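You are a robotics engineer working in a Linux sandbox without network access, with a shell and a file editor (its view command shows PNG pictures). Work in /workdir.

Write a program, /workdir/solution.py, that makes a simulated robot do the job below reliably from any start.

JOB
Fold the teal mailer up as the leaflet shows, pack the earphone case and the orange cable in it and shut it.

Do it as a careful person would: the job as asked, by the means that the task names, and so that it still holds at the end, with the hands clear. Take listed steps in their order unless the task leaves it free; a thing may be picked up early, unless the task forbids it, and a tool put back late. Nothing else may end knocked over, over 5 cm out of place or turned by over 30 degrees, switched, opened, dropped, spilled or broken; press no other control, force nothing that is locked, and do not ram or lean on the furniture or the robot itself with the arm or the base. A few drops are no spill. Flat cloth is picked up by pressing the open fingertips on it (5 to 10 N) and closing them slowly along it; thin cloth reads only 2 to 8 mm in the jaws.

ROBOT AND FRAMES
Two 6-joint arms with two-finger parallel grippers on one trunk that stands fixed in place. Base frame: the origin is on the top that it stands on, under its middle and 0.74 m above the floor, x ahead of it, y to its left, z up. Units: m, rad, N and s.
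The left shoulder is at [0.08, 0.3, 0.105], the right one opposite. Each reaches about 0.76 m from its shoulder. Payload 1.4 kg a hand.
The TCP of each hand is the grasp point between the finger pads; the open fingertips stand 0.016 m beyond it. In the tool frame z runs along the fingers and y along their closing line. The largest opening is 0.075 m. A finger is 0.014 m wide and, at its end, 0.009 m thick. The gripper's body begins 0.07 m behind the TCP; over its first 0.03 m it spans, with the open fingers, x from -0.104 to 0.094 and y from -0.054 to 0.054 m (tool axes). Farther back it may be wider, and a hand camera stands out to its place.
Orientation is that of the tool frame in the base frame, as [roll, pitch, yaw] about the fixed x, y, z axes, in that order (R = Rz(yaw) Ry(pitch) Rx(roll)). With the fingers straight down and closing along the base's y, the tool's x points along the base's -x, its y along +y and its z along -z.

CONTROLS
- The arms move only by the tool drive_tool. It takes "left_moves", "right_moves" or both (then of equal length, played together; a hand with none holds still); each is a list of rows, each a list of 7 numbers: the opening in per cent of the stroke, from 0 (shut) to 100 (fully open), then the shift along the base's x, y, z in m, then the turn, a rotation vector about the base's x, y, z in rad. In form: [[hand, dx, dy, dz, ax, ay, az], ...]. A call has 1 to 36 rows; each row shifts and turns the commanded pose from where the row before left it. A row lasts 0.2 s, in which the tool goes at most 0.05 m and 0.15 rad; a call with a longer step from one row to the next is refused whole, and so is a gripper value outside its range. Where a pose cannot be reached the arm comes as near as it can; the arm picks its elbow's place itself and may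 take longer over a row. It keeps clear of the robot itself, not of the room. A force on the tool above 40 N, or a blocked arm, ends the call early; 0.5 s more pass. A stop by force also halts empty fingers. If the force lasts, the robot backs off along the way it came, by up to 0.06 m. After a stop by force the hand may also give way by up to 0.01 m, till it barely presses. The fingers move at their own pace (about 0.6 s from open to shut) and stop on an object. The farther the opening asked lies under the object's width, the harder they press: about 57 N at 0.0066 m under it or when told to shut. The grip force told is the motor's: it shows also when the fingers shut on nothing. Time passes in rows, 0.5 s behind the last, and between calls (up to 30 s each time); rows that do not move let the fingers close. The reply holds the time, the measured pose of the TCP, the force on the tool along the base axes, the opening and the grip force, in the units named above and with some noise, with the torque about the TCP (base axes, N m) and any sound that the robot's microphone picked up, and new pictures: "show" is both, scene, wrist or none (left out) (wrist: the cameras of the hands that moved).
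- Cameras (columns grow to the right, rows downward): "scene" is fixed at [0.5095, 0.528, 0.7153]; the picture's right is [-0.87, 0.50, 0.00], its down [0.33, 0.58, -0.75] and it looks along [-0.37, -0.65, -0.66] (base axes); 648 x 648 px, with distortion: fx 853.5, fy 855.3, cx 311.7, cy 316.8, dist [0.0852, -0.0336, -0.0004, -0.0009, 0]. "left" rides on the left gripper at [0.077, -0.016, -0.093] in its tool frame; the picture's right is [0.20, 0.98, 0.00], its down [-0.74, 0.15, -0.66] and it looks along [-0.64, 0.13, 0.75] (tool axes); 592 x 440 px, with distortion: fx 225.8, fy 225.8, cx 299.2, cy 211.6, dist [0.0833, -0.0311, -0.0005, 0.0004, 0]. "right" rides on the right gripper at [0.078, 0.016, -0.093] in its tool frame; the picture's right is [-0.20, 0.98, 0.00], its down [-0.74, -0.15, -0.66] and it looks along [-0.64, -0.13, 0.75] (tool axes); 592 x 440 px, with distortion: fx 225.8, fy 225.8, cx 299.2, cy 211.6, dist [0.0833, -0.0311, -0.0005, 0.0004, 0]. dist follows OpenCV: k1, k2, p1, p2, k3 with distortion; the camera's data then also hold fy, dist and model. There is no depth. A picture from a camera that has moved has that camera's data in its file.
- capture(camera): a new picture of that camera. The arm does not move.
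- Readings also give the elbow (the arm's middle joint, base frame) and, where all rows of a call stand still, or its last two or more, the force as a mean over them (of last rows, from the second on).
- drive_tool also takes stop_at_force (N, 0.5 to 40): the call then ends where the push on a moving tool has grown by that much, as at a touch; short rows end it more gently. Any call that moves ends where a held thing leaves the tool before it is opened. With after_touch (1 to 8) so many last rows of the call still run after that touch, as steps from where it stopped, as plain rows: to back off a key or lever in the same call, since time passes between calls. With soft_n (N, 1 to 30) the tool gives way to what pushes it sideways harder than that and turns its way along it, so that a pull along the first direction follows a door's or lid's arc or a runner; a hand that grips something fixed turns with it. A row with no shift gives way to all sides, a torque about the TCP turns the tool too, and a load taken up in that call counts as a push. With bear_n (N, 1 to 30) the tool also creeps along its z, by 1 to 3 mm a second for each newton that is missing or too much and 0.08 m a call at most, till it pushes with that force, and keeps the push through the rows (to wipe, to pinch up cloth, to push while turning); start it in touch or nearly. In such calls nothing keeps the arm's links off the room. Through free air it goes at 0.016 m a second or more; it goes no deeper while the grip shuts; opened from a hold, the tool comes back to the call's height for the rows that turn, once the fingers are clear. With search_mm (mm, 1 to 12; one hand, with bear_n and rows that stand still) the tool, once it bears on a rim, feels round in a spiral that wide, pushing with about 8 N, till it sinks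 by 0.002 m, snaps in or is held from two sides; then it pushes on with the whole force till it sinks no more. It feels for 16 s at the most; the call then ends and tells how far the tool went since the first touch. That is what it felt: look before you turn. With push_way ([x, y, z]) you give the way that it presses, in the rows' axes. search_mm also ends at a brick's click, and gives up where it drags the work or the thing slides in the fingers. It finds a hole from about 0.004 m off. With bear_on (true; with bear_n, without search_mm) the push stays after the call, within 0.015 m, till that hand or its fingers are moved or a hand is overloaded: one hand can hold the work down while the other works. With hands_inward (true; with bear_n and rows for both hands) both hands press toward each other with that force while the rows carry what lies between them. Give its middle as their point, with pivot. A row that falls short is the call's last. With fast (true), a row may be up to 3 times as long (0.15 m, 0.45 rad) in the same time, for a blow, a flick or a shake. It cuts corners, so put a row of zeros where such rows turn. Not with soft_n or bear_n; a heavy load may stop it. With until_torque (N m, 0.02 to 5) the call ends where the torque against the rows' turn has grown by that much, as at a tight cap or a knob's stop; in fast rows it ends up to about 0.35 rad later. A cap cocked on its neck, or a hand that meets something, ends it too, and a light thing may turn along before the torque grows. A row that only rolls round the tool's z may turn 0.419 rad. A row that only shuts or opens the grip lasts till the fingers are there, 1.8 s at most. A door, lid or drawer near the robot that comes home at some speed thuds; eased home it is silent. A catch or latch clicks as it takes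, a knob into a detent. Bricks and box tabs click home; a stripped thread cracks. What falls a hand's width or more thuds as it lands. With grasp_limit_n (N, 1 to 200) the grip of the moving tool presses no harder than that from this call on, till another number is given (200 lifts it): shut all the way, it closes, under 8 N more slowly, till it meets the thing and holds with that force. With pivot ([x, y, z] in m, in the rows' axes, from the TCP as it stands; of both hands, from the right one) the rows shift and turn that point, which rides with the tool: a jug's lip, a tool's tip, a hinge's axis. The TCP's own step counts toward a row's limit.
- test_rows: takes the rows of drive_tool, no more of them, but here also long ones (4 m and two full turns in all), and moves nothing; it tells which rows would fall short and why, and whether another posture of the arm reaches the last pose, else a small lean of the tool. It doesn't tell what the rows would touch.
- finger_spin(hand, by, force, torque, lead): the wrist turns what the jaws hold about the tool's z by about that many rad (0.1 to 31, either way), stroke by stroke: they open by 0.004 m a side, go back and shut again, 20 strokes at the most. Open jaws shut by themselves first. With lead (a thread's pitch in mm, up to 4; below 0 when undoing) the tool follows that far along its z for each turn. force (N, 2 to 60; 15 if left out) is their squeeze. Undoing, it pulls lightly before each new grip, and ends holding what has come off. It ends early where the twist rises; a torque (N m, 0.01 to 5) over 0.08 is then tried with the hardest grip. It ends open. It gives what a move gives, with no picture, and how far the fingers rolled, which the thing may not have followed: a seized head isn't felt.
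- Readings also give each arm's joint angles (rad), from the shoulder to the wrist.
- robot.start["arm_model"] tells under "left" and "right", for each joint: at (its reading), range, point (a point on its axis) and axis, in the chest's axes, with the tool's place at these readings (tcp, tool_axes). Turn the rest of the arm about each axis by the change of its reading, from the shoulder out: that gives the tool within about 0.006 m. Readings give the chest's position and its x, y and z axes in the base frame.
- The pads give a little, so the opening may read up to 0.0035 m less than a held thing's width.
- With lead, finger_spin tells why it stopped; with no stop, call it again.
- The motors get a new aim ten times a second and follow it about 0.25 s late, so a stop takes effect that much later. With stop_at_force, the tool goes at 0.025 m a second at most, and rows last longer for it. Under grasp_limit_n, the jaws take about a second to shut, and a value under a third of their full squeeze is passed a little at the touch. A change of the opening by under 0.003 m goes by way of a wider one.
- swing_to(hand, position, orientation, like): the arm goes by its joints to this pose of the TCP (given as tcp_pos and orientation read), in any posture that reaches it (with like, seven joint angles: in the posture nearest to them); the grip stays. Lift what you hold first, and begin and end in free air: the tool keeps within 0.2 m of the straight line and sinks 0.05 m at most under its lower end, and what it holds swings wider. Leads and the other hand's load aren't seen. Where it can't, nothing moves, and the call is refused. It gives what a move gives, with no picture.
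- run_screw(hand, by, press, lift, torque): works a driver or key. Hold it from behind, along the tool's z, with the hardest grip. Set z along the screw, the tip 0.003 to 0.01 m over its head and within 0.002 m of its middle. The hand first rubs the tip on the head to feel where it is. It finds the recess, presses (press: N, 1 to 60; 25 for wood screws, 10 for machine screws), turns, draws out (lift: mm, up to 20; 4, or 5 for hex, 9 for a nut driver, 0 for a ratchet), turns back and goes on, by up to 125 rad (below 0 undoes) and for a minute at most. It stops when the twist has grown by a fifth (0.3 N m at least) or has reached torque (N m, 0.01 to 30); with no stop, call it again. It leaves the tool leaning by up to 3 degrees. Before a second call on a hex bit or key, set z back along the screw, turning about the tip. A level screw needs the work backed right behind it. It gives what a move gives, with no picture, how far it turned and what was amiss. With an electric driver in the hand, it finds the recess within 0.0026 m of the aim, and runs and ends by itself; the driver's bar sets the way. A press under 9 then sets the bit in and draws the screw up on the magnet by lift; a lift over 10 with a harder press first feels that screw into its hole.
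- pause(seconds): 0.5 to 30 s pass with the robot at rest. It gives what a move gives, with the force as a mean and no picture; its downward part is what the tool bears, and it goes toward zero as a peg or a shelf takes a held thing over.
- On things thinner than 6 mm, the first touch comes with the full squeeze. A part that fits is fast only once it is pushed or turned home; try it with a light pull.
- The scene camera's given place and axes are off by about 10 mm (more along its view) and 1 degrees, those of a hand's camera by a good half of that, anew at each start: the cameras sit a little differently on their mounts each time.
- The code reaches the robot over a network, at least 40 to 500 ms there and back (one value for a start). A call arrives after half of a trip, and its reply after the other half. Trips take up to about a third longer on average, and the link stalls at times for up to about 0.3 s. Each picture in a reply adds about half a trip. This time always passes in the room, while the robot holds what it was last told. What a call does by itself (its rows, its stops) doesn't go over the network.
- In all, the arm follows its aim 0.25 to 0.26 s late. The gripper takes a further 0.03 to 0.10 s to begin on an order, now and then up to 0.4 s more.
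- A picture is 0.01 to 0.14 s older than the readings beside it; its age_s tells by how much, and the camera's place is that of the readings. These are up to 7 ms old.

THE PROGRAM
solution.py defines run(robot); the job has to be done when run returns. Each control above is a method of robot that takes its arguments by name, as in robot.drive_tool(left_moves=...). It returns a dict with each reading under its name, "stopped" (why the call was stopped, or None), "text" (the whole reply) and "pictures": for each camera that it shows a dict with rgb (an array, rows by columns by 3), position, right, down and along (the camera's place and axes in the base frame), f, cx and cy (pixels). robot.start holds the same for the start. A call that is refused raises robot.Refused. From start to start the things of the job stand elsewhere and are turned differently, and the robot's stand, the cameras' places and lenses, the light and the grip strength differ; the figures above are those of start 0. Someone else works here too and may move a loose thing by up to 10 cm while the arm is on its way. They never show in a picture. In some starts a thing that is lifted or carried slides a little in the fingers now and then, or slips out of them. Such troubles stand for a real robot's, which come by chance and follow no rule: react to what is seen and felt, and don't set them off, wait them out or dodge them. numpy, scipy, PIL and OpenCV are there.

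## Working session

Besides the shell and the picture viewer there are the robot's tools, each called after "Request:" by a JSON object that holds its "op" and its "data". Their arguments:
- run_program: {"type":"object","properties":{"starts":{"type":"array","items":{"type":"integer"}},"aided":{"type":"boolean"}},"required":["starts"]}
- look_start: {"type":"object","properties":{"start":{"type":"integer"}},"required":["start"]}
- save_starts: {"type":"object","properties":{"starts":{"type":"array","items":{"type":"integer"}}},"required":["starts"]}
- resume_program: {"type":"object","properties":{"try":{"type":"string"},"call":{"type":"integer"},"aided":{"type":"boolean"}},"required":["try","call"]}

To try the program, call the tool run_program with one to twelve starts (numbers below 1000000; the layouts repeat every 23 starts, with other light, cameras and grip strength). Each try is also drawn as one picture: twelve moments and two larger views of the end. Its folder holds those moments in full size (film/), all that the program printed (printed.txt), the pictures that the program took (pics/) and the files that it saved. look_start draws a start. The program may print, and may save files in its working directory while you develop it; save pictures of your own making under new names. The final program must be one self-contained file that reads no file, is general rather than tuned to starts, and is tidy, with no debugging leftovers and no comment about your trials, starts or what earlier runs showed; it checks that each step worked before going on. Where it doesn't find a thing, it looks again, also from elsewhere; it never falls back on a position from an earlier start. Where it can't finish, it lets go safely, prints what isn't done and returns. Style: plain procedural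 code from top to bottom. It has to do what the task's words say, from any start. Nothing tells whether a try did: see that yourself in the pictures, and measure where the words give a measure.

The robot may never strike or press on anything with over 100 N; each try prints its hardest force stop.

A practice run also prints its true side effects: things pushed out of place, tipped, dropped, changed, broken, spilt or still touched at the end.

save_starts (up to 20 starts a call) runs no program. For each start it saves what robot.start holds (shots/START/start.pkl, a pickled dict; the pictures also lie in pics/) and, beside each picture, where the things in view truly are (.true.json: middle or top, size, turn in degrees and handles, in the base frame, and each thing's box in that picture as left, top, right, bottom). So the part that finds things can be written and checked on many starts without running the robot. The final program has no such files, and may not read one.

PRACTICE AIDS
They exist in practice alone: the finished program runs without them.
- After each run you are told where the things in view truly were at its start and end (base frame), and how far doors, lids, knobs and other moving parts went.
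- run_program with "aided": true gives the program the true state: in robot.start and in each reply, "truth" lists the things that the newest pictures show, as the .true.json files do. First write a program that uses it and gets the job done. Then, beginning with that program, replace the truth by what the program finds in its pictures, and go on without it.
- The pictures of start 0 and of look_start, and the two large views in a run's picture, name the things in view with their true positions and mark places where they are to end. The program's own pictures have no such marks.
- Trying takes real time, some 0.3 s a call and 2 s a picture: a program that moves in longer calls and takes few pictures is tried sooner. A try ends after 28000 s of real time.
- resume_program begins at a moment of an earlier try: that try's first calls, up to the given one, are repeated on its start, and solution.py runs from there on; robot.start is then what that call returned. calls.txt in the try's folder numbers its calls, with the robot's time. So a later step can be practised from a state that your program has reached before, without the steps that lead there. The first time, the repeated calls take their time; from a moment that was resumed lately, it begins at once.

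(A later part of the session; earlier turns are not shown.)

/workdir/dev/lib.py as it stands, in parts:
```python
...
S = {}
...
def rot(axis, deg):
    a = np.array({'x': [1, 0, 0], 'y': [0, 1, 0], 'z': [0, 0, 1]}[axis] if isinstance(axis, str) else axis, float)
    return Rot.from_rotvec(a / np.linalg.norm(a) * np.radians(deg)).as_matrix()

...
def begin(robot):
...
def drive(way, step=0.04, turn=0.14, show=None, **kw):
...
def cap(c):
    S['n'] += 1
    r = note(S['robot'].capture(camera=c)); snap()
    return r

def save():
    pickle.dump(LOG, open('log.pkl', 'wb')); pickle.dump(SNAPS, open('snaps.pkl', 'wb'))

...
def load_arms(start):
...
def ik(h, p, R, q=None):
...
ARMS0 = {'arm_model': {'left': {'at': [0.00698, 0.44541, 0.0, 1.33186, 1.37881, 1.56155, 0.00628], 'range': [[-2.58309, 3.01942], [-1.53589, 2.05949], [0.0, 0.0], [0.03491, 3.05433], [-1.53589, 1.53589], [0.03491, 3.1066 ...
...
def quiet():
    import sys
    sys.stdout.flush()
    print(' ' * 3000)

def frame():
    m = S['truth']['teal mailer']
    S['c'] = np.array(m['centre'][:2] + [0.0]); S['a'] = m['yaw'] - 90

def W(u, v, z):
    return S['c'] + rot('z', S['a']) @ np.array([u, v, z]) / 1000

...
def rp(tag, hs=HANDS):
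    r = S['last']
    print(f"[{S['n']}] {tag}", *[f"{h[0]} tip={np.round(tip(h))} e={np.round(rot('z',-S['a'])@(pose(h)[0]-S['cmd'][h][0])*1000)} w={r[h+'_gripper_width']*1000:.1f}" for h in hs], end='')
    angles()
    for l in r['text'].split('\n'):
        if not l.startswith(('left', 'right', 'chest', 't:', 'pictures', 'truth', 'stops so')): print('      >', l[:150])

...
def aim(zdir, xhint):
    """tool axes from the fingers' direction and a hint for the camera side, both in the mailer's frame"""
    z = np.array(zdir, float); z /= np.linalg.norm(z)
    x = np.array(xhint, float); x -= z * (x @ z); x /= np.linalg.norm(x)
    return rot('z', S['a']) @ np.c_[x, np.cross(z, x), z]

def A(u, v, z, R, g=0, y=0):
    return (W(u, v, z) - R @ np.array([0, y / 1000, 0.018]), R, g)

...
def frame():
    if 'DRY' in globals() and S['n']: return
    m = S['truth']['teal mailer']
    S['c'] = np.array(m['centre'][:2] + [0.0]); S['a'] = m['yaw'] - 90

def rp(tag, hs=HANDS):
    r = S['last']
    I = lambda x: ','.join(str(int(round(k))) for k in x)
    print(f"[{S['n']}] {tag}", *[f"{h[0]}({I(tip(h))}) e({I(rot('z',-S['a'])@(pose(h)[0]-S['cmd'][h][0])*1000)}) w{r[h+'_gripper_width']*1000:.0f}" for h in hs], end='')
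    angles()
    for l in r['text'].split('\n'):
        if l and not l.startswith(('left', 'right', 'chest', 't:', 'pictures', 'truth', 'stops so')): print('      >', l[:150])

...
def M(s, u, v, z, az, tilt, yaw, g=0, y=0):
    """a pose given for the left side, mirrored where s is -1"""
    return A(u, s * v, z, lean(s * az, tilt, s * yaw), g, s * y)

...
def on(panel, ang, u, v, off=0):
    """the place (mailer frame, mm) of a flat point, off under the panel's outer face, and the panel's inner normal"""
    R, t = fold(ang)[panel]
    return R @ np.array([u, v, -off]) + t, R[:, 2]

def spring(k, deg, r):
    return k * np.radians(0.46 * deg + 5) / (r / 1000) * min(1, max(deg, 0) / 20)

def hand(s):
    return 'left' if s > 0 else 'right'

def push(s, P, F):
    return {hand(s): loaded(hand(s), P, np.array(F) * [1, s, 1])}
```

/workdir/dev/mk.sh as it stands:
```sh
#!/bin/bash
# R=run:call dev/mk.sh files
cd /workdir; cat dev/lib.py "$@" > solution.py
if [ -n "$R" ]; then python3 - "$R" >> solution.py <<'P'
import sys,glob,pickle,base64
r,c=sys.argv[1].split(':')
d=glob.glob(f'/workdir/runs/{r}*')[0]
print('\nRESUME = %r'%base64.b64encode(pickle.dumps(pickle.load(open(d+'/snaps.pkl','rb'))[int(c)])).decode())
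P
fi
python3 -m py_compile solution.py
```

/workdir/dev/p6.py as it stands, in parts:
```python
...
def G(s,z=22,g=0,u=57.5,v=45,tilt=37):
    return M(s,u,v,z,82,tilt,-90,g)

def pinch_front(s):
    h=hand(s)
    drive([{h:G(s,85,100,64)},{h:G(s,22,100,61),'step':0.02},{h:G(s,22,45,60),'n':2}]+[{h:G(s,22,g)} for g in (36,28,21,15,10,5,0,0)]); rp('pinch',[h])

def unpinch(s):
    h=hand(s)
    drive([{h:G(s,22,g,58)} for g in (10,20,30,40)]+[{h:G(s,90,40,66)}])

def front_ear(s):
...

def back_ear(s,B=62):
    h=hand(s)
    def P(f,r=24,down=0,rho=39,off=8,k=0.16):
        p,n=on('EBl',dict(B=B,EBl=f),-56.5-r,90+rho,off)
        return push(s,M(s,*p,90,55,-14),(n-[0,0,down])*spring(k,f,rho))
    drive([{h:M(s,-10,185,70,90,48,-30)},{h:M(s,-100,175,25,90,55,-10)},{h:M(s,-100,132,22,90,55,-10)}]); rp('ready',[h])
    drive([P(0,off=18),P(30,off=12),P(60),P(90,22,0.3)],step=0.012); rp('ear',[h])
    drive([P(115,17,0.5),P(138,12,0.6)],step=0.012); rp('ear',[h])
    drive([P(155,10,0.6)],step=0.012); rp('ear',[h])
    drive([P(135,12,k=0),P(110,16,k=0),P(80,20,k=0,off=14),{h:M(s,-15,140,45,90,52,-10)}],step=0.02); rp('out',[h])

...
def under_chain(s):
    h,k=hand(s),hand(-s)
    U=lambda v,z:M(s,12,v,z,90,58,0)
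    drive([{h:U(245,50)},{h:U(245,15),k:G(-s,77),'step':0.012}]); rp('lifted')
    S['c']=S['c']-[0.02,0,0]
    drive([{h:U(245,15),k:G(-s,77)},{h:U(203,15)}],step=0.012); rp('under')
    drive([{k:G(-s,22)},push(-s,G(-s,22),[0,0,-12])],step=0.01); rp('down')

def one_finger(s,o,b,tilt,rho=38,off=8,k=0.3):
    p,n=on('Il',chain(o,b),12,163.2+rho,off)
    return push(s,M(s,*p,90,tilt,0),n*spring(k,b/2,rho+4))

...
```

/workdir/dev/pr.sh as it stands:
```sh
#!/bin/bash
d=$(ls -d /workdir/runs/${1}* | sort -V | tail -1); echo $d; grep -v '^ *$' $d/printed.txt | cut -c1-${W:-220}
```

```bash
cd /workdir; dev/pr.sh
```

```text
/workdir/runs/033_start16
[24] off l(-1,170,89) e(-1,0,-1) w0 r(75,-43,92) e(0,2,-3) w75   [341, 29, 2] 89.0 0 B=62 EFl=-5 EFr=-5 F=76 Wr=37
[25] pinch r(55,-45,20) e(-2,0,-2) w2   [336, 24, 2] 93.0 0 B=60 EFl=-5 EFr=-5 F=88
[26] ready l(-100,131,20) e(0,-1,-2) w0   [336, 24, 2] 93.0 0 B=60 EFl=-5 EFr=-5 F=88
[27] ear l(-37,96,38) e(-3,2,-4) w0   [339, 25, 3] 93.0 0 B=62 EBl=82 EFl=-5 EFr=-5 F=89
[28] ear l(-47,67,23) e(6,-1,6) w0   [338, 24, 2] 93.0 0 B=60 EBl=136 EFl=-5 EFr=-5 F=89
[29] ear l(-46,65,18) e(21,2,11) w0   [338, 24, 2] 93.0 0 B=60 EBl=141 EFl=-5 EFr=-5 F=88
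[30] out l(-16,139,46) e(-1,-1,1) w0   [338, 24, 2] 93.0 0 B=57 EBl=74 EFl=-5 EFr=-5 F=88
[31] ready l(89,127,25) e(0,-3,3) w0   [338, 24, 2] 93.0 0 B=57 EBl=74 EFl=-5 EFr=-5 F=88
[32] ear l(26,105,24) e(7,17,-7) w0   [331, 22, 2] 94.0 0 B=57 EBl=74 EFl=91 EFr=-5 F=88
[33] ear l(38,65,31) e(-15,13,-9) w0   [342, 20, 2] 92.0 0 B=56 EBl=74 EFl=162 EFr=-5 F=88
[34] ear l(53,57,29) e(-25,10,-12) w0   [354, 20, 2] 90.0 0 B=56 EBl=74 EFl=172 EFr=-5 F=90
[35] out l(18,129,82) e(-2,-1,-3) w0   [350, 23, 2] 91.0 0 B=57 EBl=74 EFl=90 EFr=-5 F=89
[38] pinch l(58,44,20) e(0,-1,-2) w2   [342, 27, 2] 87.0 0 B=56 EBl=74 EFl=86 EFr=-5 F=88
[39] ready r(89,-128,24) e(1,2,2) w0   [342, 27, 2] 87.0 0 B=56 EBl=74 EFl=86 EFr=-5 F=88
[40] ear r(31,-110,25) e(10,-23,-9) w0   [330, 30, 2] 85.0 0 B=56 EBl=74 EFl=86 EFr=94 F=87
[41] ear r(41,-60,34) e(-12,-10,-9) w0   [342, 30, 2] 88.0 0 B=56 EBl=74 EFl=86 EFr=164 F=88
[42] ear r(56,-56,33) e(-21,-10,-9) w0   [353, 30, 2] 90.0 0 B=56 EBl=74 EFl=86 EFr=172 F=89
[43] out r(19,-129,81) e(-1,2,-4) w0   [351, 28, 2] 89.0 0 B=56 EBl=74 EFl=86 EFr=92 F=89 Wr=37
[44] ready r(-100,-132,23) e(0,0,1) w0   [350, 28, 2] 89.0 0 B=56 EBl=74 EFl=86 EFr=92 F=89 Wr=37
[45] ear r(-35,-99,41) e(-2,-4,0) w0   [354, 31, 2] 88.0 0 B=69 EBl=74 EBr=73 EFl=86 EFr=92 F=91 Wr=37
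[46] ear r(-54,-70,21) e(1,0,7) w0   [353, 31, 2] 88.0 0 B=38 EBr=156 EFl=86 EFr=92 F=91 Wr=37
[47] ear r(-64,-67,7) e(6,0,5) w0   [352, 32, 2] 87.0 0 B=5 EBr=172 EFl=86 EFr=92 F=91 Wr=37
[48] out r(-17,-140,45) e(-2,0,0) w0   [351, 30, 2] 87.0 0 EBl=74 EBr=90 EFl=86 EFr=92 F=90 Wr=37
[49] lifted l(57,45,70) e(-1,0,-7) w2 r(12,-246,17) e(0,-1,3) w0   [346, 29, 28] 87.0 25 B=27 EBl=74 EBr=90 EFl=86 EFr=92 F=64
[50] under l(58,46,73) e(0,1,-4) w2 r(11,-206,13) e(-1,-3,-2) w0   [328, 29, 30] 87.0 27 B=28 EBl=74 EBr=89 EFl=86 EFr=92 F=62 Or=2
[51] down l(58,47,17) e(18,-21,29) w2 r(11,-206,13) e(-1,-3,-2) w0   [323, 28, 2] 88.0 0 B=8 Cr=6 EBl=74 EBr=89 EFl=86 EFr=92 F=89 Ir=5 Or=11
[52] raise l(58,47,17) e(18,-21,29) w2 r(13,-125,96) e(2,-2,-3) w0   [322, 28, 2] 88.0 0 B=8 Cr=7 EBl=74 EBr=89 EFl=86 EFr=92 F=89 Ir=6 Or=70
[53] raise l(58,47,17) e(18,-21,29) w2 r(11,-94,93) e(0,-2,5) w0   [322, 28, 2] 88.0 0 B=8 Cr=6 EBl=74 EBr=89 EFl=86 EFr=92 F=89 Ir=5 Or=89
      o70 b88 mid [12. 99. 66.] tilt 46 w 49 F [ 0.  -1.2 -2.9]
[54] open l(58,47,17) e(18,-21,29) w2 r(13,-97,70) e(3,4,12) w49   [322, 28, 2] 88.0 0 B=8 Cr=17 EBl=74 EBr=90 EFl=86 EFr=92 F=89 Ir=13 Or=90
      o82 b110 mid [12. 82. 54.] tilt 28 w 43 F [ 0.  -2.7 -3.2]
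[55] roll l(58,47,17) e(18,-21,29) w2 r(13,-79,54) e(0,-2,4) w44   [322, 28, 2] 88.0 0 B=8 Cr=75 EBl=74 EBr=90 EFl=86 EFr=92 F=89 Ir=10 Or=90
      o89 b135 mid [12. 78. 41.] tilt 10 w 35 F [ 0.  -4.  -3.1]
[56] roll l(58,47,17) e(18,-21,29) w2 r(12,-80,47) e(-4,-20,8) w35   [322, 28, 2] 88.0 0 B=8 Cr=100 EBl=74 EBr=90 EFl=86 EFr=92 F=89 Ir=12 Or=90
      o90 b160 mid [12. 84. 32.] tilt -1 w 22 F [ 0.  -6.3 -1.8]
[57] roll l(58,47,17) e(18,-21,29) w2 r(13,-86,45) e(-7,-38,11) w24   [323, 28, 2] 88.0 0 B=8 Cr=100 EBl=74 EBr=90 EFl=86 EFr=92 F=89 Ir=40 Or=90
      o90 b180 mid [12. 90. 26.] tilt -0 w 10 F [ 0.  -9.7 -0. ]
[58] roll l(58,48,17) e(18,-21,29) w2 r(13,-88,45) e(-10,-54,7) w15   [322, 28, 2] 88.0 0 B=8 Cr=98 EBl=74 EBr=90 EFl=86 EFr=92 F=89 Ir=62 Or=90
```

```bash
cd /workdir; python3 - <<'P'
s=open('dev/p6.py').read()
s=s[:s.index('def one_finger(s')]
s+='''
def one_finger(s,o,b,tilt,rho=42,off=8,F=0):
    p,n=on('Il',dict(Ol=o,Cl=b*.7,Il=b*.3),12,163.2+rho,off)
    return push(s,M(s,*p,90,tilt,0),n*F)

def two_fingers(s,c,i,r,rho=42,F=(0,0,0),gap=0):
    a=dict(Ol=90,Cl=c,Il=i)
    p,n=on('Il',a,12,163.2+rho,4.5); q,m=on('Ol',a,12,93.3+r,4.5+gap)
    d=q-p; tilt=np.degrees(np.arctan2(-d[2],d[1])); w=np.linalg.norm(d)-9
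    print('      c%d i%d mid'%(c,i),np.round((p+q)/2),'tilt %.0f w %.0f'%(tilt,w))
    return push(s,M(s,*(p+q)/2,90,tilt,0,np.clip(w/0.75,0,100)),F)

def side_wall(s):
    h=hand(s)
    drive([one_finger(s,25,6,58,off=16),one_finger(s,45,8,58,off=10,F=1),one_finger(s,68,10,55,F=1.5)],step=0.012); rp('raise')
    drive([one_finger(s,90,14,50,F=2)],step=0.012); rp('raise')
    drive([one_finger(s,90,45,42,F=4),one_finger(s,90,80,35,F=5)],step=0.012); rp('curl')
    drive([dict(two_fingers(s,85,15,55,gap=4,F=(0,-1,-5)),n=4)],step=0.012); rp('open')
    drive([dict(two_fingers(s,98,30,42,gap=2,F=(0,0,-5)),n=4)],step=0.012); rp('roll')
    drive([dict(two_fingers(s,98,55,30,F=(0,-1,-5)),n=4)],step=0.012); rp('roll')
    drive([dict(two_fingers(s,92,88,22,F=(0,-1,-5)),n=4)],step=0.012); rp('roll')
    drive([dict(push(s,M(s,12,90,22,90,0,0,0),(0,-1,-4)),n=4)],step=0.012); rp('shut')
    drive([{h:M(s,12,90,22,90,0,0,50),'n':4},{h:M(s,12,90,100,90,10,0,50)}],step=0.02); rp('up')
'''
open('dev/p6.py','w').write(s)
P
cat > dev/m.py <<'E'

def run(robot):
    begin(robot); S['ang']=None
    drive([{'left':G(1,22,0,50)},{'left':G(1,22)}],step=0.006); rp('back'); frame()
    back_ear(-1,56)
    frame(); under_chain(-1); side_wall(-1)
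    cap('scene')
    save(); quiet()
E
R=033:43 dev/mk.sh dev/p6.py dev/m.py; python3 dev/dry.py 16 2>&1 | grep -E 'cam|margin|gap|rror|ok'
```

```text
dry ok
```

Request:
{"op": "resume_program", "data": {"try": "033_start16", "call": 43, "aided": true}}

```text
start 16: the program ran to its end; ended at 143 s after 19 calls; force stops 0; side effects: parcel front is still touched; parcel left inner is still touched; picture: runs/034_start16/film.png
truly, at the start (base frame, m): teal mailer middle [0.182, -0.076, 0.002], turned 77.0 degrees; earphone case middle [0.148, 0.215, 0.01], turned 98.0 degrees; teal mailer inside top [0.179, -0.075, 0.003], turned 77.0 degrees; orange cable middle [0.228, -0.438, 0.009], turned 178.0 degrees; yellow cloth middle [0.181, -0.615, 0.006]; teal mailer right inner wall middle [0.226, 0.113, 0.002], turned to 0.0 degrees (shut 90.0, open 0.0); blue towel middle [-0.093, -0.617, 0.01]; teal mailer right wall top middle [0.218, 0.08, 0.002], turned to 0.0 degrees (shut 90.0, open 0.0); teal mailer left inner wall middle [0.139, -0.265, 0.002], turned to 0.0 degrees (shut 90.0, open 0.0); teal mailer right front ear middle [0.292, 0.017, 0.002], turned to -0.0 degrees (shut 90.0, open 0.0); teal mailer right outer wall middle [0.21, 0.046, 0.002], turned to -0.0 degrees (shut 90.0, open 0.0); teal mailer left wall top middle [0.147, -0.232, 0.002], turned to 0.0 degrees (shut 90.0, open 0.0); teal mailer left front ear middle [0.241, -0.207, 0.002], turned to -0.0 degrees (shut 90.0, open 0.0); teal mailer left outer wall middle [0.155, -0.198, 0.002], turned to -0.0 degrees (shut 90.0, open 0.0); teal mailer right back ear middle [0.123, 0.056, 0.002], turned to 0.0 degrees (shut 90.0, open 0.0); teal mailer left back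 ear middle [0.072, -0.169, 0.002], turned to 0.0 degrees (shut 90.0, open 0.0)
truly, at the end (base frame, m): teal mailer middle [0.328, 0.03, 0.002], turned 85.0 degrees; earphone case middle [0.147, 0.216, 0.01], turned 98.0 degrees; teal mailer inside top [0.324, 0.03, 0.003], turned 85.0 degrees; orange cable middle [0.228, -0.438, 0.009], turned 178.0 degrees; teal mailer right front ear middle [0.367, 0.117, 0.032], turned to 89.7 degrees (shut 90.0, open 0.0); teal mailer left inner wall middle [0.319, -0.085, 0.076], turned to 35.4 degrees (shut 90.0, open 0.0); teal mailer front wall middle [0.385, 0.025, 0.033], turned to 89.1 degrees (shut 90.0, open 0.0); teal mailer left wall top middle [0.317, -0.106, 0.05], turned to 51.1 degrees (shut 90.0, open 0.0); teal mailer left front ear middle [0.353, -0.063, 0.032], turned to 87.4 degrees (shut 90.0, open 0.0); teal mailer left outer wall middle [0.319, -0.085, 0.024], turned to 45.9 degrees (shut 90.0, open 0.0); teal mailer right outer wall middle [0.338, 0.155, 0.002], turned to 0.3 degrees (shut 90.0, open 0.0); teal mailer left back ear middle [0.252, -0.056, 0.039], turned to 84.6 degrees (shut 90.0, open 0.0); teal mailer right wall top middle [0.341, 0.189, 0.002], turned to 0.1 degrees (shut 90.0, open 0.0); teal mailer right back ear middle [0.267, 0.126, 0.039], turned to 88.3 degrees (shut 90.0, open 0.0); teal mailer back wall middle [0.245, 0.037, 0.018], turned to 31.7 degrees (shut 90.0, open 0.0); teal mailer right inner wall middle [0.344, 0.223, 0.002], turned to 0.1 degrees (shut 90.0, open 0.0)
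truly, parts that move: teal mailer right inner wall turns from 90 (shut) to 0 (open) degrees: 0 at the start, 0 to 0.1 on the way, 0.1 at the end; teal mailer right wall top turns from 90 (shut) to 0 (open) degrees: 0 at the start, 0 to 0.1 on the way, 0.1 at the end; teal mailer left inner wall turns from 90 (shut) to 0 (open) degrees: 0 at the start, 0 to 66.9 on the way, 35.4 at the end; teal mailer right front ear turns from 90 (shut) to 0 (open) degrees: -0 at the start, -5.3 to 172 on the way, 89.7 at the end; teal mailer right outer wall turns from 90 (shut) to 0 (open) degrees: -0 at the start, -0 to 0.4 on the way, 0.3 at the end; teal mailer left wall top turns from 90 (shut) to 0 (open) degrees: 0 at the start, 0 to 95 on the way, 51.1 at the end; teal mailer left front ear turns from 90 (shut) to 0 (open) degrees: -0 at the start, -5 to 172 on the way, 87.4 at the end; teal mailer left outer wall turns from 90 (shut) to 0 (open) degrees: -0 at the start, -0 to 88.1 on the way, 45.9 at the end
```

```bash
cd /workdir; dev/pr.sh; python3 dev/sheet.py '*_scene'
```

```text
/workdir/runs/034_start16
[44] back l(56,44,23) e(-1,-1,1) w2 r(19,-129,82) e(-1,1,-3) w0   [340, 27, 3] 87.0 1 B=56 EBl=88 EFl=90 EFr=91 F=87 Wr=37
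[45] ready r(-99,-133,20) e(1,-1,-2) w0   [340, 27, 3] 87.0 2 B=56 EBl=88 EFl=90 EFr=91 F=87 Wr=37
[46] ear r(-38,-97,42) e(-1,-2,-1) w0   [346, 34, 3] 87.0 1 B=65 EBl=88 EBr=72 EFl=90 EFr=91 F=90 Wr=37
[47] ear r(-57,-70,22) e(0,2,7) w0   [346, 34, 3] 87.0 1 B=40 EBl=88 EBr=143 EFl=90 EFr=91 F=90 Wr=37
[48] ear r(-65,-68,10) e(6,1,7) w0   [346, 34, 3] 87.0 1 B=11 EBr=165 EFl=90 EFr=91 F=90 Wr=37
[49] out r(-18,-139,44) e(-3,1,-1) w0   [344, 30, 3] 87.0 1 B=26 EBl=88 EBr=85 EFl=90 EFr=91 F=88 Wr=37
[50] lifted l(57,44,72) e(-1,-1,-4) w2 r(10,-245,17) e(-2,0,2) w0   [350, 28, 28] 85.0 27 B=30 EBl=88 EBr=84 EFl=90 EFr=91 F=62
[51] under l(60,49,71) e(2,4,-5) w2 r(14,-208,13) e(2,-5,-2) w0   [334, 34, 28] 86.0 25 B=31 EBl=88 EBr=84 EFl=90 EFr=91 F=65 Or=3
[52] down l(61,49,18) e(20,-18,30) w2 r(13,-207,12) e(1,-4,-3) w0   [328, 30, 2] 85.0 0 B=32 Cr=6 EBl=88 EBr=84 EFl=90 EFr=91 F=89 Ir=5 Or=10
[53] raise l(61,48,18) e(20,-19,31) w2 r(11,-136,105) e(0,-2,-4) w0   [328, 30, 2] 85.0 0 B=32 Cr=7 EBl=88 EBr=84 EFl=90 EFr=91 F=89 Ir=6 Or=64
[54] raise l(61,48,18) e(20,-19,31) w2 r(11,-89,114) e(0,-1,-2) w0   [328, 30, 2] 85.0 0 B=32 Cr=6 EBl=88 EBr=88 EFl=90 EFr=91 F=89 Ir=6 Or=88
[55] curl l(61,48,18) e(20,-19,31) w2 r(12,-47,79) e(3,8,11) w0   [328, 30, 2] 85.0 0 B=32 Cr=60 EBl=88 EBr=88 EFl=90 EFr=91 F=89 Ir=14 Or=88
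      c85 i15 mid [12. 74. 60.] tilt 7 w 51
[56] open l(61,48,18) e(20,-19,31) w2 r(12,-46,71) e(-2,25,22) w50   [328, 30, 2] 85.0 0 B=32 Cr=95 EBl=88 EBr=85 EFl=90 EFr=88 F=89 Ir=11 Or=68
      c98 i30 mid [12. 75. 43.] tilt -1 w 43
[57] roll l(61,48,18) e(20,-19,31) w2 r(13,-49,66) e(-1,27,34) w42   [328, 30, 2] 85.0 0 B=32 Cr=87 EBl=88 EBr=85 EFl=90 EFr=88 F=89 Ir=22 Or=69
      c98 i55 mid [12. 81. 30.] tilt -4 w 28
[58] roll l(61,48,18) e(20,-19,31) w2 r(13,-54,62) e(-2,19,43) w28   [328, 30, 2] 85.0 0 B=32 Cr=70 EBl=88 EBr=85 EFl=90 EFr=91 F=89 Ir=43 Or=71
      c92 i88 mid [12. 90. 23.] tilt -4 w 10
[59] roll l(61,48,18) e(20,-19,31) w2 r(13,-63,58) e(-2,20,46) w10   [328, 30, 2] 85.0 0 B=32 Cr=53 EBl=88 EBr=85 EFl=90 EFr=96 F=89 Ir=64 Or=73
[60] shut l(61,48,18) e(20,-19,31) w2 r(13,-67,57) e(-1,17,43) w0   [328, 30, 2] 85.0 0 B=32 Cr=51 EBl=88 EBr=85 EFl=90 EFr=101 F=89 Ir=67 Or=74
[61] up l(61,48,18) e(20,-19,31) w2 r(11,-86,96) e(-1,4,-4) w38   [328, 30, 2] 85.0 0 B=32 Cr=51 EBl=88 EBr=85 EFl=90 EFr=87 F=89 Ir=36 Or=46
/workdir/runs/034_start16 1 (648, 648)
```

View /tmp/a.png

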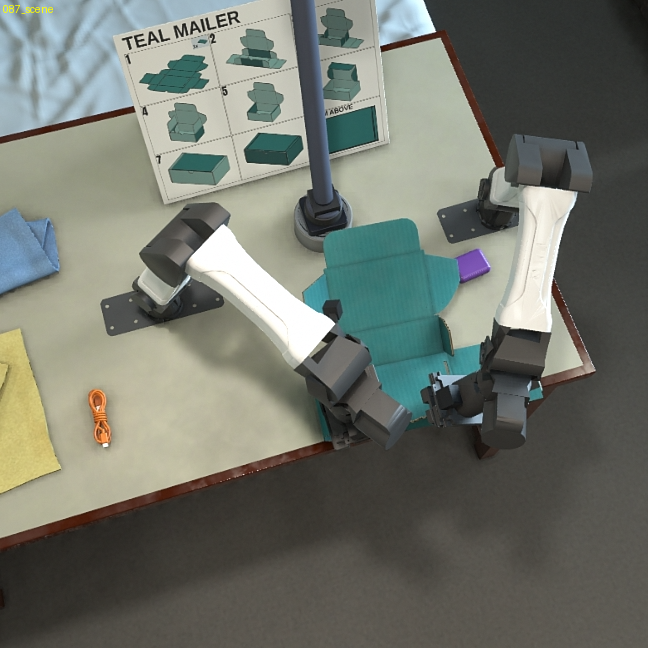

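```bash
cd /workdir; cat >> dev/lib.py <<'E'

def D(s, p, zdir, xhint, g=0, y=0):
    m = np.array([1, s, 1])
    return A(*(np.array(p) * m), aim(np.array(zdir) * m, np.array(xhint) * m), g, s * y)

def rolled(s, P, deg):
    """the pose P after the box has been tipped about the base's edge on side s, the other side going up"""
    o = W(0, s * 94.5, 0); R = rot(rot('z', S['a'])[:, 0], -s * deg)
    return o + R @ (P[0] - o), R @ P[1], P[2]
E
python3 - <<'P'
s=open('/workdir/dev/p6.py').read()
s=s[:s.index('def back_ear(s')]
s+='''
def Lg(s,B,L,g=0,v=70,r=96,off=0):
    p,n=on('L',dict(B=B,L=L),-56.5-r,v,off); up=np.cross(n,[0,1,0])*1.0
    up*=np.sign(up[2]); t=np.radians(72)
    return D(s,p,-(np.sin(t)*np.array([0,1,0])+np.cos(t)*up),-up,g)

def grip_lid(s,B,L=0):
    h=hand(s)
    drive([{h:Lg(s,B,L,100,170,120,-4)},{h:Lg(s,B,L,100,150,100,-4)},{h:Lg(s,B,L,100,off=-4),'step':0.02},{h:Lg(s,B,L,45,off=-4),'n':2}]+[{h:Lg(s,B,L,g,off=-4)} for g in (36,28,21,15,10,5,0,0)]); rp('grip',[h])

def ungrip_lid(s,B,L=0):
    h=hand(s)
    drive([{h:Lg(s,B,L),'step':0.012}]+[{h:Lg(s,B,L,g)} for g in (15,30,60)]+[{h:Lg(s,B,L,60,165,110)}]); rp('ungrip',[h])

def back_ear(s,B=88):
    h=hand(s)
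    def P(f,r=24,rho=39,off=8,k=0.12):
        p,n=on('EBl',dict(B=B,EBl=f),-56.5-r,90+rho,off)
        return push(s,M(s,*p,90,55,-10),n*spring(k,f,rho))
    drive([{h:M(s,-40,195,70,90,50,-35)},{h:M(s,-88,175,28,90,55,-10)},{h:M(s,-88,132,24,90,55,-10)}]); rp('ready')
    drive([P(0,off=18),P(30,off=12),P(60),P(90)],step=0.012); rp('ear')
    drive([P(115),P(140)],step=0.012); rp('ear')
    drive([P(168)],step=0.012); rp('ear')
    drive([P(140,k=0),P(110,k=0),P(80,k=0,off=14),{h:M(s,-15,140,45,90,52,-10)}],step=0.02); rp('out')

def under_chain(s,P,F):
    h,k=hand(s),hand(-s)
    U=lambda v,z:M(s,12,v,z,90,58,0)
    drive([{h:U(245,50)},{h:U(245,15),**push(-s,rolled(-s,P,11),F),'step':0.012}]); rp('rolled')
    drive([{h:U(200,15)}],step=0.012); rp('under')
    drive([push(-s,P,F)],step=0.008); rp('down')

def one_finger(s,o,b,tilt,rho=42,off=8,F=0,g=0):
    p,n=on('Il',dict(Ol=o,Cl=b*.6,Il=b*.4),12,163.2+rho,off)
    return push(s,M(s,*p,90,tilt,0,g,-g*0.375),n*F)

def two_fingers(s,c,i,F,r=26,rho=42):
    a=dict(Ol=90,Cl=c,Il=i)
    p,n=on('Il',a,12,163.2+rho,4.5); q,m=on('Ol',a,12,93.3+r,4.5)
    d=q-p; tilt=np.degrees(np.arctan2(-d[2],d[1])); w=np.linalg.norm(d)-9
    return push(s,M(s,*(p+q)/2,90,tilt,0,np.clip(w/0.75,0,100)),F)

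def side_wall(s):
    h=hand(s)
    drive([one_finger(s,25,6,58,off=16),one_finger(s,45,8,58,off=10,F=1),one_finger(s,70,10,60,F=1.5)],step=0.012); rp('raise')
    drive([dict(one_finger(s,75,10,60,F=1.5,g=100),n=4),one_finger(s,90,14,60,F=2,g=100)],step=0.012); rp('open')
    drive([dict(two_fingers(s,40,15,(0,-6,-2)),n=4)],step=0.012); rp('curl')
    drive([dict(two_fingers(s,70,20,(0,-6,-4)),n=4)],step=0.012); rp('roll')
    drive([dict(two_fingers(s,90,40,(0,-6,-5)),n=4)],step=0.012); rp('roll')
    drive([dict(two_fingers(s,92,68,(0,-6,-4)),n=4)],step=0.012); rp('roll')
    drive([dict(two_fingers(s,90,90,(0,-5,-3)),n=4)],step=0.012); rp('roll')
    drive([dict(push(s,M(s,12,90,24,90,0,0,0),(0,-2,-3)),n=4)],step=0.012); rp('shut')
'''
open('/workdir/dev/p6.py','w').write(s)
P
cat > dev/m.py <<'E'

def run(robot):
    begin(robot)
    H=lambda z:M(1,-14,-15,z,100,30,-85)
    S['ang']=dict(B=63,F=76,Wr=36)
    drive([{'left':H(4),'step':0.015},{'left':H(30)},{'left':M(1,0,60,80,92,30,-80)},{'left':M(1,20,150,90,90,38,-85),'right':G(-1,95,100,75)}]); rp('off'); frame()
    pinch_front(-1); S['ang']=dict(B=63,F=86,Wr=36)
    front_ear(1); S['ang']['EFl']=80
    unpinch(-1); drive([{'right':G(-1,95,0,60,130)}]); frame()
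    pinch_front(1)
    front_ear(-1); S['ang']['EFr']=80
    S['c']=S['c']*[0,1,1]+[0.315,0,0]; drive([{'left':G(1)}],step=0.006); rp('back'); frame()
    grip_lid(-1,S['truth']['back wall']['now'] if 'back wall' in S['truth'] else 60); S['ang']=None
    drive([push(-1,Lg(-1,75,0),(3,0,-3)),push(-1,Lg(-1,88,0),(4,0,-15))],step=0.008); rp('upright')
    unpinch(1); rp('free'); frame(); S['ang']=dict(B=88,F=80,EFl=86,EFr=86)
    back_ear(1); S['ang']['EBl']=86
    grip_lid(1,88); drive([push(1,Lg(1,88,0),(4,0,-15))],step=0.008); rp('both'); ungrip_lid(-1,88); rp('free'); frame()
    back_ear(-1); S['ang']=None
    P,F=Lg(1,92,-14),(6.5,0,-20)
    drive([push(1,P,F)],step=0.008); rp('stop'); frame()
    under_chain(-1,P,F); side_wall(-1)
    cap('scene')
    save(); quiet()
E
R=031:23 dev/mk.sh dev/p6.py dev/m.py; python3 dev/dry.py 16 2>&1 | grep -E 'cam|margin|gap|body|rror|ok|own|mast'
```

```text
DRY call 24 near l:table/fing=-38@0 l:B/body=-1@0 l:B/fing=-1@0 l:EBl/cam=-1@0 l:L/body=-1@0 l:base/fing=-1@0 l:Wl/body=1@0
DRY call 46 near l:Wl/body=-1@0 l:EBl/fing=-1@1 l:Wl/fing=-1@1 l:B/fing=-1@2 l:EBl/body=2@2
DRY call 47 near l:B/fing=-1@0 l:Wl/body=-1@0
DRY call 48 left margin -0.32 row 10 [-0.3  -0.01  2.2   1.68  0.43 -2.38]
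DRY call 49 near l:Wl/fing=-1@1 l:Wl/body=2@7
DRY call 54 near r:B/fing=-1@0 r:Wr/body=-1@0 r:EBr/fing=-1@1 r:Wr/fing=-1@2 r:EBr/body=3@2
DRY call 55 near r:B/fing=-1@0 r:Wr/body=-1@0
dry ok
```

```bash
cd /workdir; cat > /tmp/t.py <<'E'
import sys; sys.path.insert(0,'/workdir/dev')
exec(open('/workdir/dev/lib.py').read()); exec(open('/workdir/dev/p6.py').read())
load_arms(ARMS0); S['c']=np.array([0.315,0.028,0]); S['a']=0
for s in (1,-1):
  for k in (-1,1):
    for B,L in ((60,0),(88,0),(92,-14)):
      for v in (70,170):
        p,n=on('L',dict(B=B,L=L),-56.5-96,v,0); up=np.cross(n,[0,1,0])*1.0; up*=np.sign(up[2]); t=np.radians(72)
        P=D(s,p,-(np.sin(t)*np.array([0,1,0])+np.cos(t)*up),k*up)
        q,m=ik(hand(s),*P[:2]); print(s,k,B,L,v,np.round(q,2),round(m,2))
E
python3 /tmp/t.py
```

```text
1 -1 60 0 70 [ 0.39 -1.04  2.99  0.11  0.6  -0.96] 0.07
1 -1 60 0 170 [-0.54 -0.18  2.63  1.61  0.46 -3.09] -1.03
1 -1 88 0 70 [ 0.21 -0.4   2.58  0.37  0.38 -0.98] 0.35
1 -1 88 0 170 [-0.3   0.02  2.28  1.57  0.43 -2.38] -0.32
1 -1 92 -14 70 [ 0.23 -0.52  2.68  0.23  0.43 -0.99] 0.37
1 -1 92 -14 170 [-0.33 -0.05  2.35  1.53  0.4  -2.52] -0.46
1 1 60 0 70 [ 0.09 -0.27  3.05 -0.38  0.37  1.8 ] 0.01
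1 1 60 0 170 [-0.55  0.3   2.55  1.23  0.47  0.03] 0.3
1 1 88 0 70 [ 0.07 -0.06  2.69  0.27  0.32  1.79] 0.27
1 1 88 0 170 [-0.42  0.34  2.35  1.34  0.51  0.58] 0.2
1 1 92 -14 70 [ 0.07 -0.1   2.76  0.08  0.34  1.78] 0.28
1 1 92 -14 170 [-0.43  0.32  2.37  1.29  0.47  0.45] 0.25
-1 -1 60 0 70 [ 0.77 -0.76  2.99 -0.33  0.95 -0.74] 0.06
-1 -1 60 0 170 [-0.04 -0.85  2.83  0.75  0.3  -1.69] 0.23
-1 -1 88 0 70 [ 0.47 -0.36  2.64 -0.09  0.57 -0.57] 0.42
-1 -1 88 0 170 [-0.02 -0.24  2.42  0.99  0.31 -1.64] 0.28
-1 -1 92 -14 70 [ 0.51 -0.44  2.72 -0.18  0.65 -0.65] 0.34
-1 -1 92 -14 170 [-0.02 -0.37  2.53  0.85  0.31 -1.64] 0.28
-1 1 60 0 70 [ 0.45 -0.03  3.09 -1.05  0.66  2.23] -0.17
-1 1 60 0 170 [-0.22 -0.06  2.78  0.62  0.28  0.82] 0.24
-1 1 88 0 70 [ 0.34 -0.06  2.82 -0.44  0.47  2.41] -0.35
-1 1 88 0 170 [-0.16  0.14  2.51  0.92  0.35  1.08] 0.31
-1 1 92 -14 70 [ 0.35 -0.05  2.86 -0.57  0.51  2.32] -0.26
-1 1 92 -14 170 [-0.16  0.09  2.55  0.79  0.32  1.04] 0.29
```

```bash
cd /workdir; sed -i "s/t=np.radians(72)/t=np.radians(58)/; s/v=70,r=96,off=0/v=70,r=102,off=0/; s/Lg(s,B,L,100,170,120,-4)},{h:Lg(s,B,L,100,150,100,-4)}/Lg(s,B,L,100,150,135,-4)}/; s/Lg(s,B,L,60,165,110)/Lg(s,B,L,60,150,135)/" dev/p6.py; sed -i "s/0.315,0,0/0.335,0,0/" dev/m.py; R=031:23 dev/mk.sh dev/p6.py dev/m.py; python3 dev/dry.py 16 2>&1 | grep -E 'cam|margin|gap|body|rror|ok|own|mast'; sed -i 's/radians(72)/radians(58)/; s/0.315/0.335/; s/(70,170)/(70,150)/; s/56.5-96/56.5-102/; s/k in (-1,1)/k in (-1,)/' /tmp/t.py; python3 /tmp/t.py
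```

```text
DRY call 24 near l:table/fing=-38@0 l:B/body=-1@0 l:B/fing=-1@0 l:EBl/cam=-1@0 l:L/body=-1@0 l:base/fing=-1@0 l:Wl/body=1@0
DRY call 46 near l:Wl/body=-1@0 l:EBl/fing=-1@1 l:Wl/fing=-1@1 l:B/fing=-1@2 l:EBl/body=1@2
DRY call 47 near l:B/fing=-1@0 l:Wl/body=-1@0
DRY call 49 near l:L/fing=-1@1 l:Wl/fing=-1@1 l:Wl/body=2@7
DRY call 50 near r:EBr/fing=-1@0 r:Wr/body=1@0
DRY call 54 near r:B/fing=-1@0 r:Wr/body=-1@0 r:EBr/fing=-1@1 r:EBr/body=2@2
DRY call 55 near r:B/fing=-1@0 r:Wr/body=-1@0
dry ok
1 -1 60 0 70 [ 0.61 -0.94  2.81  0.28  1.   -0.94] 0.25
1 -1 60 0 150 [-0.11 -0.85  2.68  0.96  0.51 -1.76] 0.3
1 -1 88 0 70 [ 0.32 -0.31  2.34  0.63  0.65 -1.02] 0.61
1 -1 88 0 150 [-0.05 -0.21  2.22  1.17  0.56 -1.67] 0.36
1 -1 92 -14 70 [ 0.36 -0.46  2.47  0.47  0.72 -1.02] 0.59
1 -1 92 -14 150 [-0.06 -0.36  2.35  1.04  0.55 -1.68] 0.38
-1 -1 60 0 70 [ 0.9  -0.7   2.77  0.    1.25 -0.77] 0.28
-1 -1 60 0 150 [ 0.43 -1.    2.8   0.43  0.85 -1.07] 0.26
-1 -1 88 0 70 [ 0.54 -0.26  2.34  0.36  0.77 -0.74] 0.72
-1 -1 88 0 150 [ 0.21 -0.31  2.31  0.78  0.6  -1.19] 0.57
-1 -1 92 -14 70 [ 0.6  -0.37  2.45  0.23  0.88 -0.77] 0.6
-1 -1 92 -14 150 [ 0.24 -0.46  2.45  0.62  0.65 -1.18] 0.61
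```

Request:
{"op": "resume_program", "data": {"try": "031_start16", "call": 23, "aided": true}}

```text
start 16: the program ran to its end; ended at 163 s after 45 calls; force stops 0; side effects: parcel lid is still touched; parcel right dust is still touched; parcel left back ear is still touched; picture: runs/035_start16/film.png
truly, at the start (base frame, m): teal mailer middle [0.182, -0.076, 0.002], turned 77.0 degrees; earphone case middle [0.148, 0.215, 0.01], turned 98.0 degrees; teal mailer inside top [0.179, -0.075, 0.003], turned 77.0 degrees; orange cable middle [0.228, -0.438, 0.009], turned 178.0 degrees; yellow cloth middle [0.181, -0.615, 0.006]; teal mailer right inner wall middle [0.226, 0.113, 0.002], turned to 0.0 degrees (shut 90.0, open 0.0); blue towel middle [-0.093, -0.617, 0.01]; teal mailer right wall top middle [0.218, 0.08, 0.002], turned to 0.0 degrees (shut 90.0, open 0.0); teal mailer left inner wall middle [0.139, -0.265, 0.002], turned to 0.0 degrees (shut 90.0, open 0.0); teal mailer right front ear middle [0.292, 0.017, 0.002], turned to -0.0 degrees (shut 90.0, open 0.0); teal mailer right outer wall middle [0.21, 0.046, 0.002], turned to -0.0 degrees (shut 90.0, open 0.0); teal mailer left wall top middle [0.147, -0.232, 0.002], turned to 0.0 degrees (shut 90.0, open 0.0); teal mailer left front ear middle [0.241, -0.207, 0.002], turned to -0.0 degrees (shut 90.0, open 0.0); teal mailer left outer wall middle [0.155, -0.198, 0.002], turned to -0.0 degrees (shut 90.0, open 0.0); teal mailer right back ear middle [0.123, 0.056, 0.002], turned to 0.0 degrees (shut 90.0, open 0.0); teal mailer left back ear middle [0.072, -0.169, 0.002], turned to 0.0 degrees (shut 90.0, open 0.0)
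truly, at the end (base frame, m): teal mailer middle [0.413, 0.048, 0.006], turned 90.0 degrees; earphone case middle [0.148, 0.215, 0.01], turned 98.0 degrees; orange cable middle [0.228, -0.438, 0.009], turned 178.0 degrees; teal mailer left back ear middle [0.356, -0.046, 0.044], turned to 79.7 degrees (shut 90.0, open 0.0); teal mailer right lid wing middle [0.297, 0.155, 0.102], turned to 0.7 degrees (shut 90.0, open 0.0); teal mailer right back ear middle [0.355, 0.138, 0.041], turned to 91.7 degrees (shut 90.0, open 0.0); teal mailer left outer wall middle [0.413, -0.077, 0.008], turned to 0.7 degrees (shut 90.0, open 0.0); teal mailer left lid wing middle [0.304, -0.055, 0.108], turned to 16.7 degrees (shut 90.0, open 0.0); teal mailer lid middle [0.297, 0.049, 0.103], turned to 20.8 degrees (shut 90.0, open 0.0); teal mailer left wall top middle [0.414, -0.112, 0.009], turned to -0.0 degrees (shut 90.0, open 0.0); teal mailer back wall middle [0.336, 0.048, 0.027], turned to 52.3 degrees (shut 90.0, open 0.0); teal mailer left front ear middle [0.458, -0.041, 0.047], turned to 90.4 degrees (shut 90.0, open 0.0); teal mailer left inner wall middle [0.414, -0.146, 0.01], turned to -0.0 degrees (shut 90.0, open 0.0); teal mailer tuck flap middle [0.27, 0.051, 0.181], turned to 0.8 degrees (shut 90.0, open 0.0); teal mailer right outer wall middle [0.412, 0.173, 0.005], turned to 2.6 degrees (shut 90.0, open 0.0); teal mailer front wall middle [0.481, 0.049, 0.037], turned to 64.5 degrees (shut 90.0, open 0.0)
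truly, parts that move: teal mailer right inner wall turns from 90 (shut) to 0 (open) degrees: 0 at the start, 0 to 0 on the way, -0 at the end; teal mailer right wall top turns from 90 (shut) to 0 (open) degrees: 0 at the start, 0 to 0 on the way, -0 at the end; teal mailer left inner wall turns from 90 (shut) to 0 (open) degrees: 0 at the start, 0 to 0 on the way, -0 at the end; teal mailer right front ear turns from 90 (shut) to 0 (open) degrees: -0 at the start, -5 to 172 on the way, 71.3 at the end; teal mailer right outer wall turns from 90 (shut) to 0 (open) degrees: -0 at the start, -0 to 4.7 on the way, 2.6 at the end; teal mailer left wall top turns from 90 (shut) to 0 (open) degrees: 0 at the start, 0 to 0 on the way, -0 at the end; teal mailer left front ear turns from 90 (shut) to 0 (open) degrees: -0 at the start, -5 to 168.4 on the way, 90.4 at the end; teal mailer left outer wall turns from 90 (shut) to 0 (open) degrees: -0 at the start, -0 to 1.8 on the way, 0.7 at the end
```

```bash
cd /workdir; dev/pr.sh | tail -n +14
```

```text
[38] out r(19,-130,81) e(-1,0,-4) w0   [353, 26, 2] 89.0 0 B=57 EFl=91 EFr=90 F=90 Wr=37
[39] back l(63,46,20) e(5,0,-2) w2 r(26,-130,81) e(-1,0,-4) w0   [342, 24, 2] 88.0 0 B=57 EFl=91 EFr=90 F=89 Wr=37
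[40] grip r(-112,-69,86) e(-2,1,-2) w2   [342, 24, 2] 88.0 0 B=57 EFl=91 EFr=90 F=89 L=-2 Wr=2
[41] upright l(56,44,19) e(6,0,-2) w2 r(-55,-71,99) e(17,42,55) w2   [343, 24, 2] 88.0 0 B=90 EFl=91 EFr=90 F=90 L=-7
[42] free l(62,43,85) e(-4,-2,-4) w30 r(-55,-71,99) e(17,42,56) w2   [344, 24, 2] 88.0 0 B=90 EFl=91 EFr=90 F=76 L=-7
[43] ready l(-89,133,23) e(-1,1,-1) w0 r(-56,-72,99) e(17,41,56) w2   [344, 24, 2] 88.0 0 B=90 EFl=91 EFr=90 L=-7
[44] ear l(-24,96,29) e(-5,2,-2) w0 r(-56,-72,99) e(18,41,56) w2   [344, 23, 2] 88.0 0 B=90 EBl=88 EFl=91 EFr=90 L=-7
[45] ear l(-37,65,26) e(4,4,-3) w0 r(-56,-72,99) e(18,41,56) w2   [344, 23, 2] 88.0 0 B=90 EBl=164 EFl=93 EFr=90 F=76 L=-7
[46] ear l(-43,57,24) e(20,5,-3) w0 r(-57,-72,99) e(17,42,56) w2   [343, 24, 2] 88.0 0 B=88 EBl=172 EFl=93 EFr=90 F=76 L=-5
[47] out l(-15,138,43) e(0,-2,-2) w0 r(-56,-72,99) e(17,41,56) w2   [345, 23, 2] 88.0 0 B=88 EBl=92 EFl=71 EFr=90 L=-5
[48] grip l(-60,68,99) e(-2,-2,-5) w2   [346, 23, 2] 87.0 0 B=88 EBl=92 EFl=71 EFr=90 L=-4
[49] both l(-55,71,96) e(8,-32,39) w2 r(-54,-72,99) e(19,41,56) w2   [346, 23, 2] 87.0 0 B=90 EBl=92 EFl=71 EFr=90 L=-7
[50] ungrip r(-63,-151,132) e(-1,-1,-4) w45   [346, 23, 2] 87.0 0 B=90 EBl=92 EFl=71 L=-7 Wr=13
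[50] free l(-55,71,96) e(8,-33,39) w2 r(-63,-151,132) e(-1,-1,-4) w45   [346, 23, 2] 87.0 0 B=90 EBl=92 EFl=71 L=-7 Wr=13
[51] ready l(-58,71,96) e(9,-32,39) w2 r(-88,-130,23) e(0,2,-1) w0   [347, 23, 2] 87.0 0 B=90 EBl=92 EFl=71 L=-7 Wr=13
[52] ear l(-57,71,96) e(10,-32,39) w2 r(-18,-98,30) e(1,-3,-1) w0   [350, 25, 2] 89.0 0 B=90 EBl=92 EBr=77 EFl=71 EFr=90 L=-7 Wr=13
[53] ear l(-57,72,96) e(10,-32,39) w2 r(-31,-68,27) e(10,-5,-2) w0   [351, 23, 2] 88.0 0 B=87 EBl=92 EBr=159 EFl=71 EFr=90 L=-4 Wr=14
[54] ear l(-62,72,95) e(5,-31,39) w2 r(-41,-65,21) e(24,-10,-4) w0   [351, 23, 2] 87.0 0 B=81 EBl=92 EBr=172 EFl=71 EFr=90 L=3 Wr=13
[55] out l(-61,72,95) e(6,-31,39) w2 r(-18,-138,44) e(-3,2,-1) w0   [351, 23, 2] 87.0 0 B=82 EBl=92 EBr=91 EFl=71 EFr=90 L=3 Wr=15
[56] stop l(-61,73,91) e(16,-46,55) w2 r(-18,-138,44) e(-3,2,-1) w0   [352, 23, 2] 87.0 0 B=85 EBl=92 EBr=91 EFl=71 EFr=90 L=-9 Wr=15
[57] rolled l(-52,104,85) e(22,-30,49) w2 r(12,-244,14) e(0,1,-1) w0   [399, 49, 9] 88.0 5 B=62 EBl=92 EFl=71 L=9 Ol=5 Wr=15
[58] under l(-52,104,85) e(22,-30,49) w2 r(13,-201,12) e(1,-1,-3) w0   [399, 49, 9] 88.0 5 B=61 EBl=92 EBr=91 EFl=71 L=9 Ol=5
[59] down l(-56,85,82) e(26,-34,46) w2 r(13,-201,12) e(1,-1,-3) w0   [404, 42, 4] 90.0 2 B=56 EBl=92 EBr=91 EFl=71 L=15 Or=2 Wr=15
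[60] raise l(-56,84,82) e(26,-35,46) w2 r(13,-132,107) e(2,-2,-3) w0   [404, 42, 4] 90.0 2 B=56 EBl=92 EBr=91 EFr=90 L=16 Or=2 Wr=15
[61] open l(-56,84,82) e(26,-35,46) w2 r(12,-108,82) e(1,-1,0) w75   [404, 42, 4] 90.0 2 B=56 EBl=92 EBr=91 EFr=90 L=16 Or=2 Wr=15
[62] curl l(-56,84,82) e(26,-35,46) w2 r(10,-71,64) e(1,0,1) w75   [404, 42, 4] 90.0 2 B=56 EBl=92 EBr=91 EFr=90 L=16 Or=2 Wr=15
[63] roll l(-56,84,82) e(26,-35,46) w2 r(10,-60,46) e(0,1,-1) w62   [404, 42, 4] 90.0 2 B=55 EBl=92 EBr=91 EFr=90 F=64 L=16 Or=2 Wr=15
[64] roll l(-56,84,82) e(26,-35,46) w2 r(16,-53,31) e(0,-2,0) w42   [404, 42, 4] 90.0 2 B=55 EBl=92 EBr=94 EFr=90 F=64 L=16 Or=2 Wr=15
[65] roll l(-54,90,76) e(27,-30,40) w2 r(9,-72,26) e(-10,-24,4) w24   [408, 44, 4] 90.0 3 B=55 EBl=92 EBr=91 EFr=90 F=64 L=19 Wr=17
[66] roll l(-51,98,74) e(30,-22,38) w2 r(11,-73,34) e(-7,-18,18) w11   [411, 47, 5] 90.0 2 B=52 EBl=92 EBr=82 EFr=90 F=64 L=20 Ol=2 Wr=17
[67] shut l(-52,98,71) e(30,-23,36) w2 r(13,-72,29) e(-1,7,10) w3   [413, 48, 6] 90.0 3 B=52 EBl=92 EBr=80 EFr=90 F=64 L=21 Ol=3 Wr=17
```

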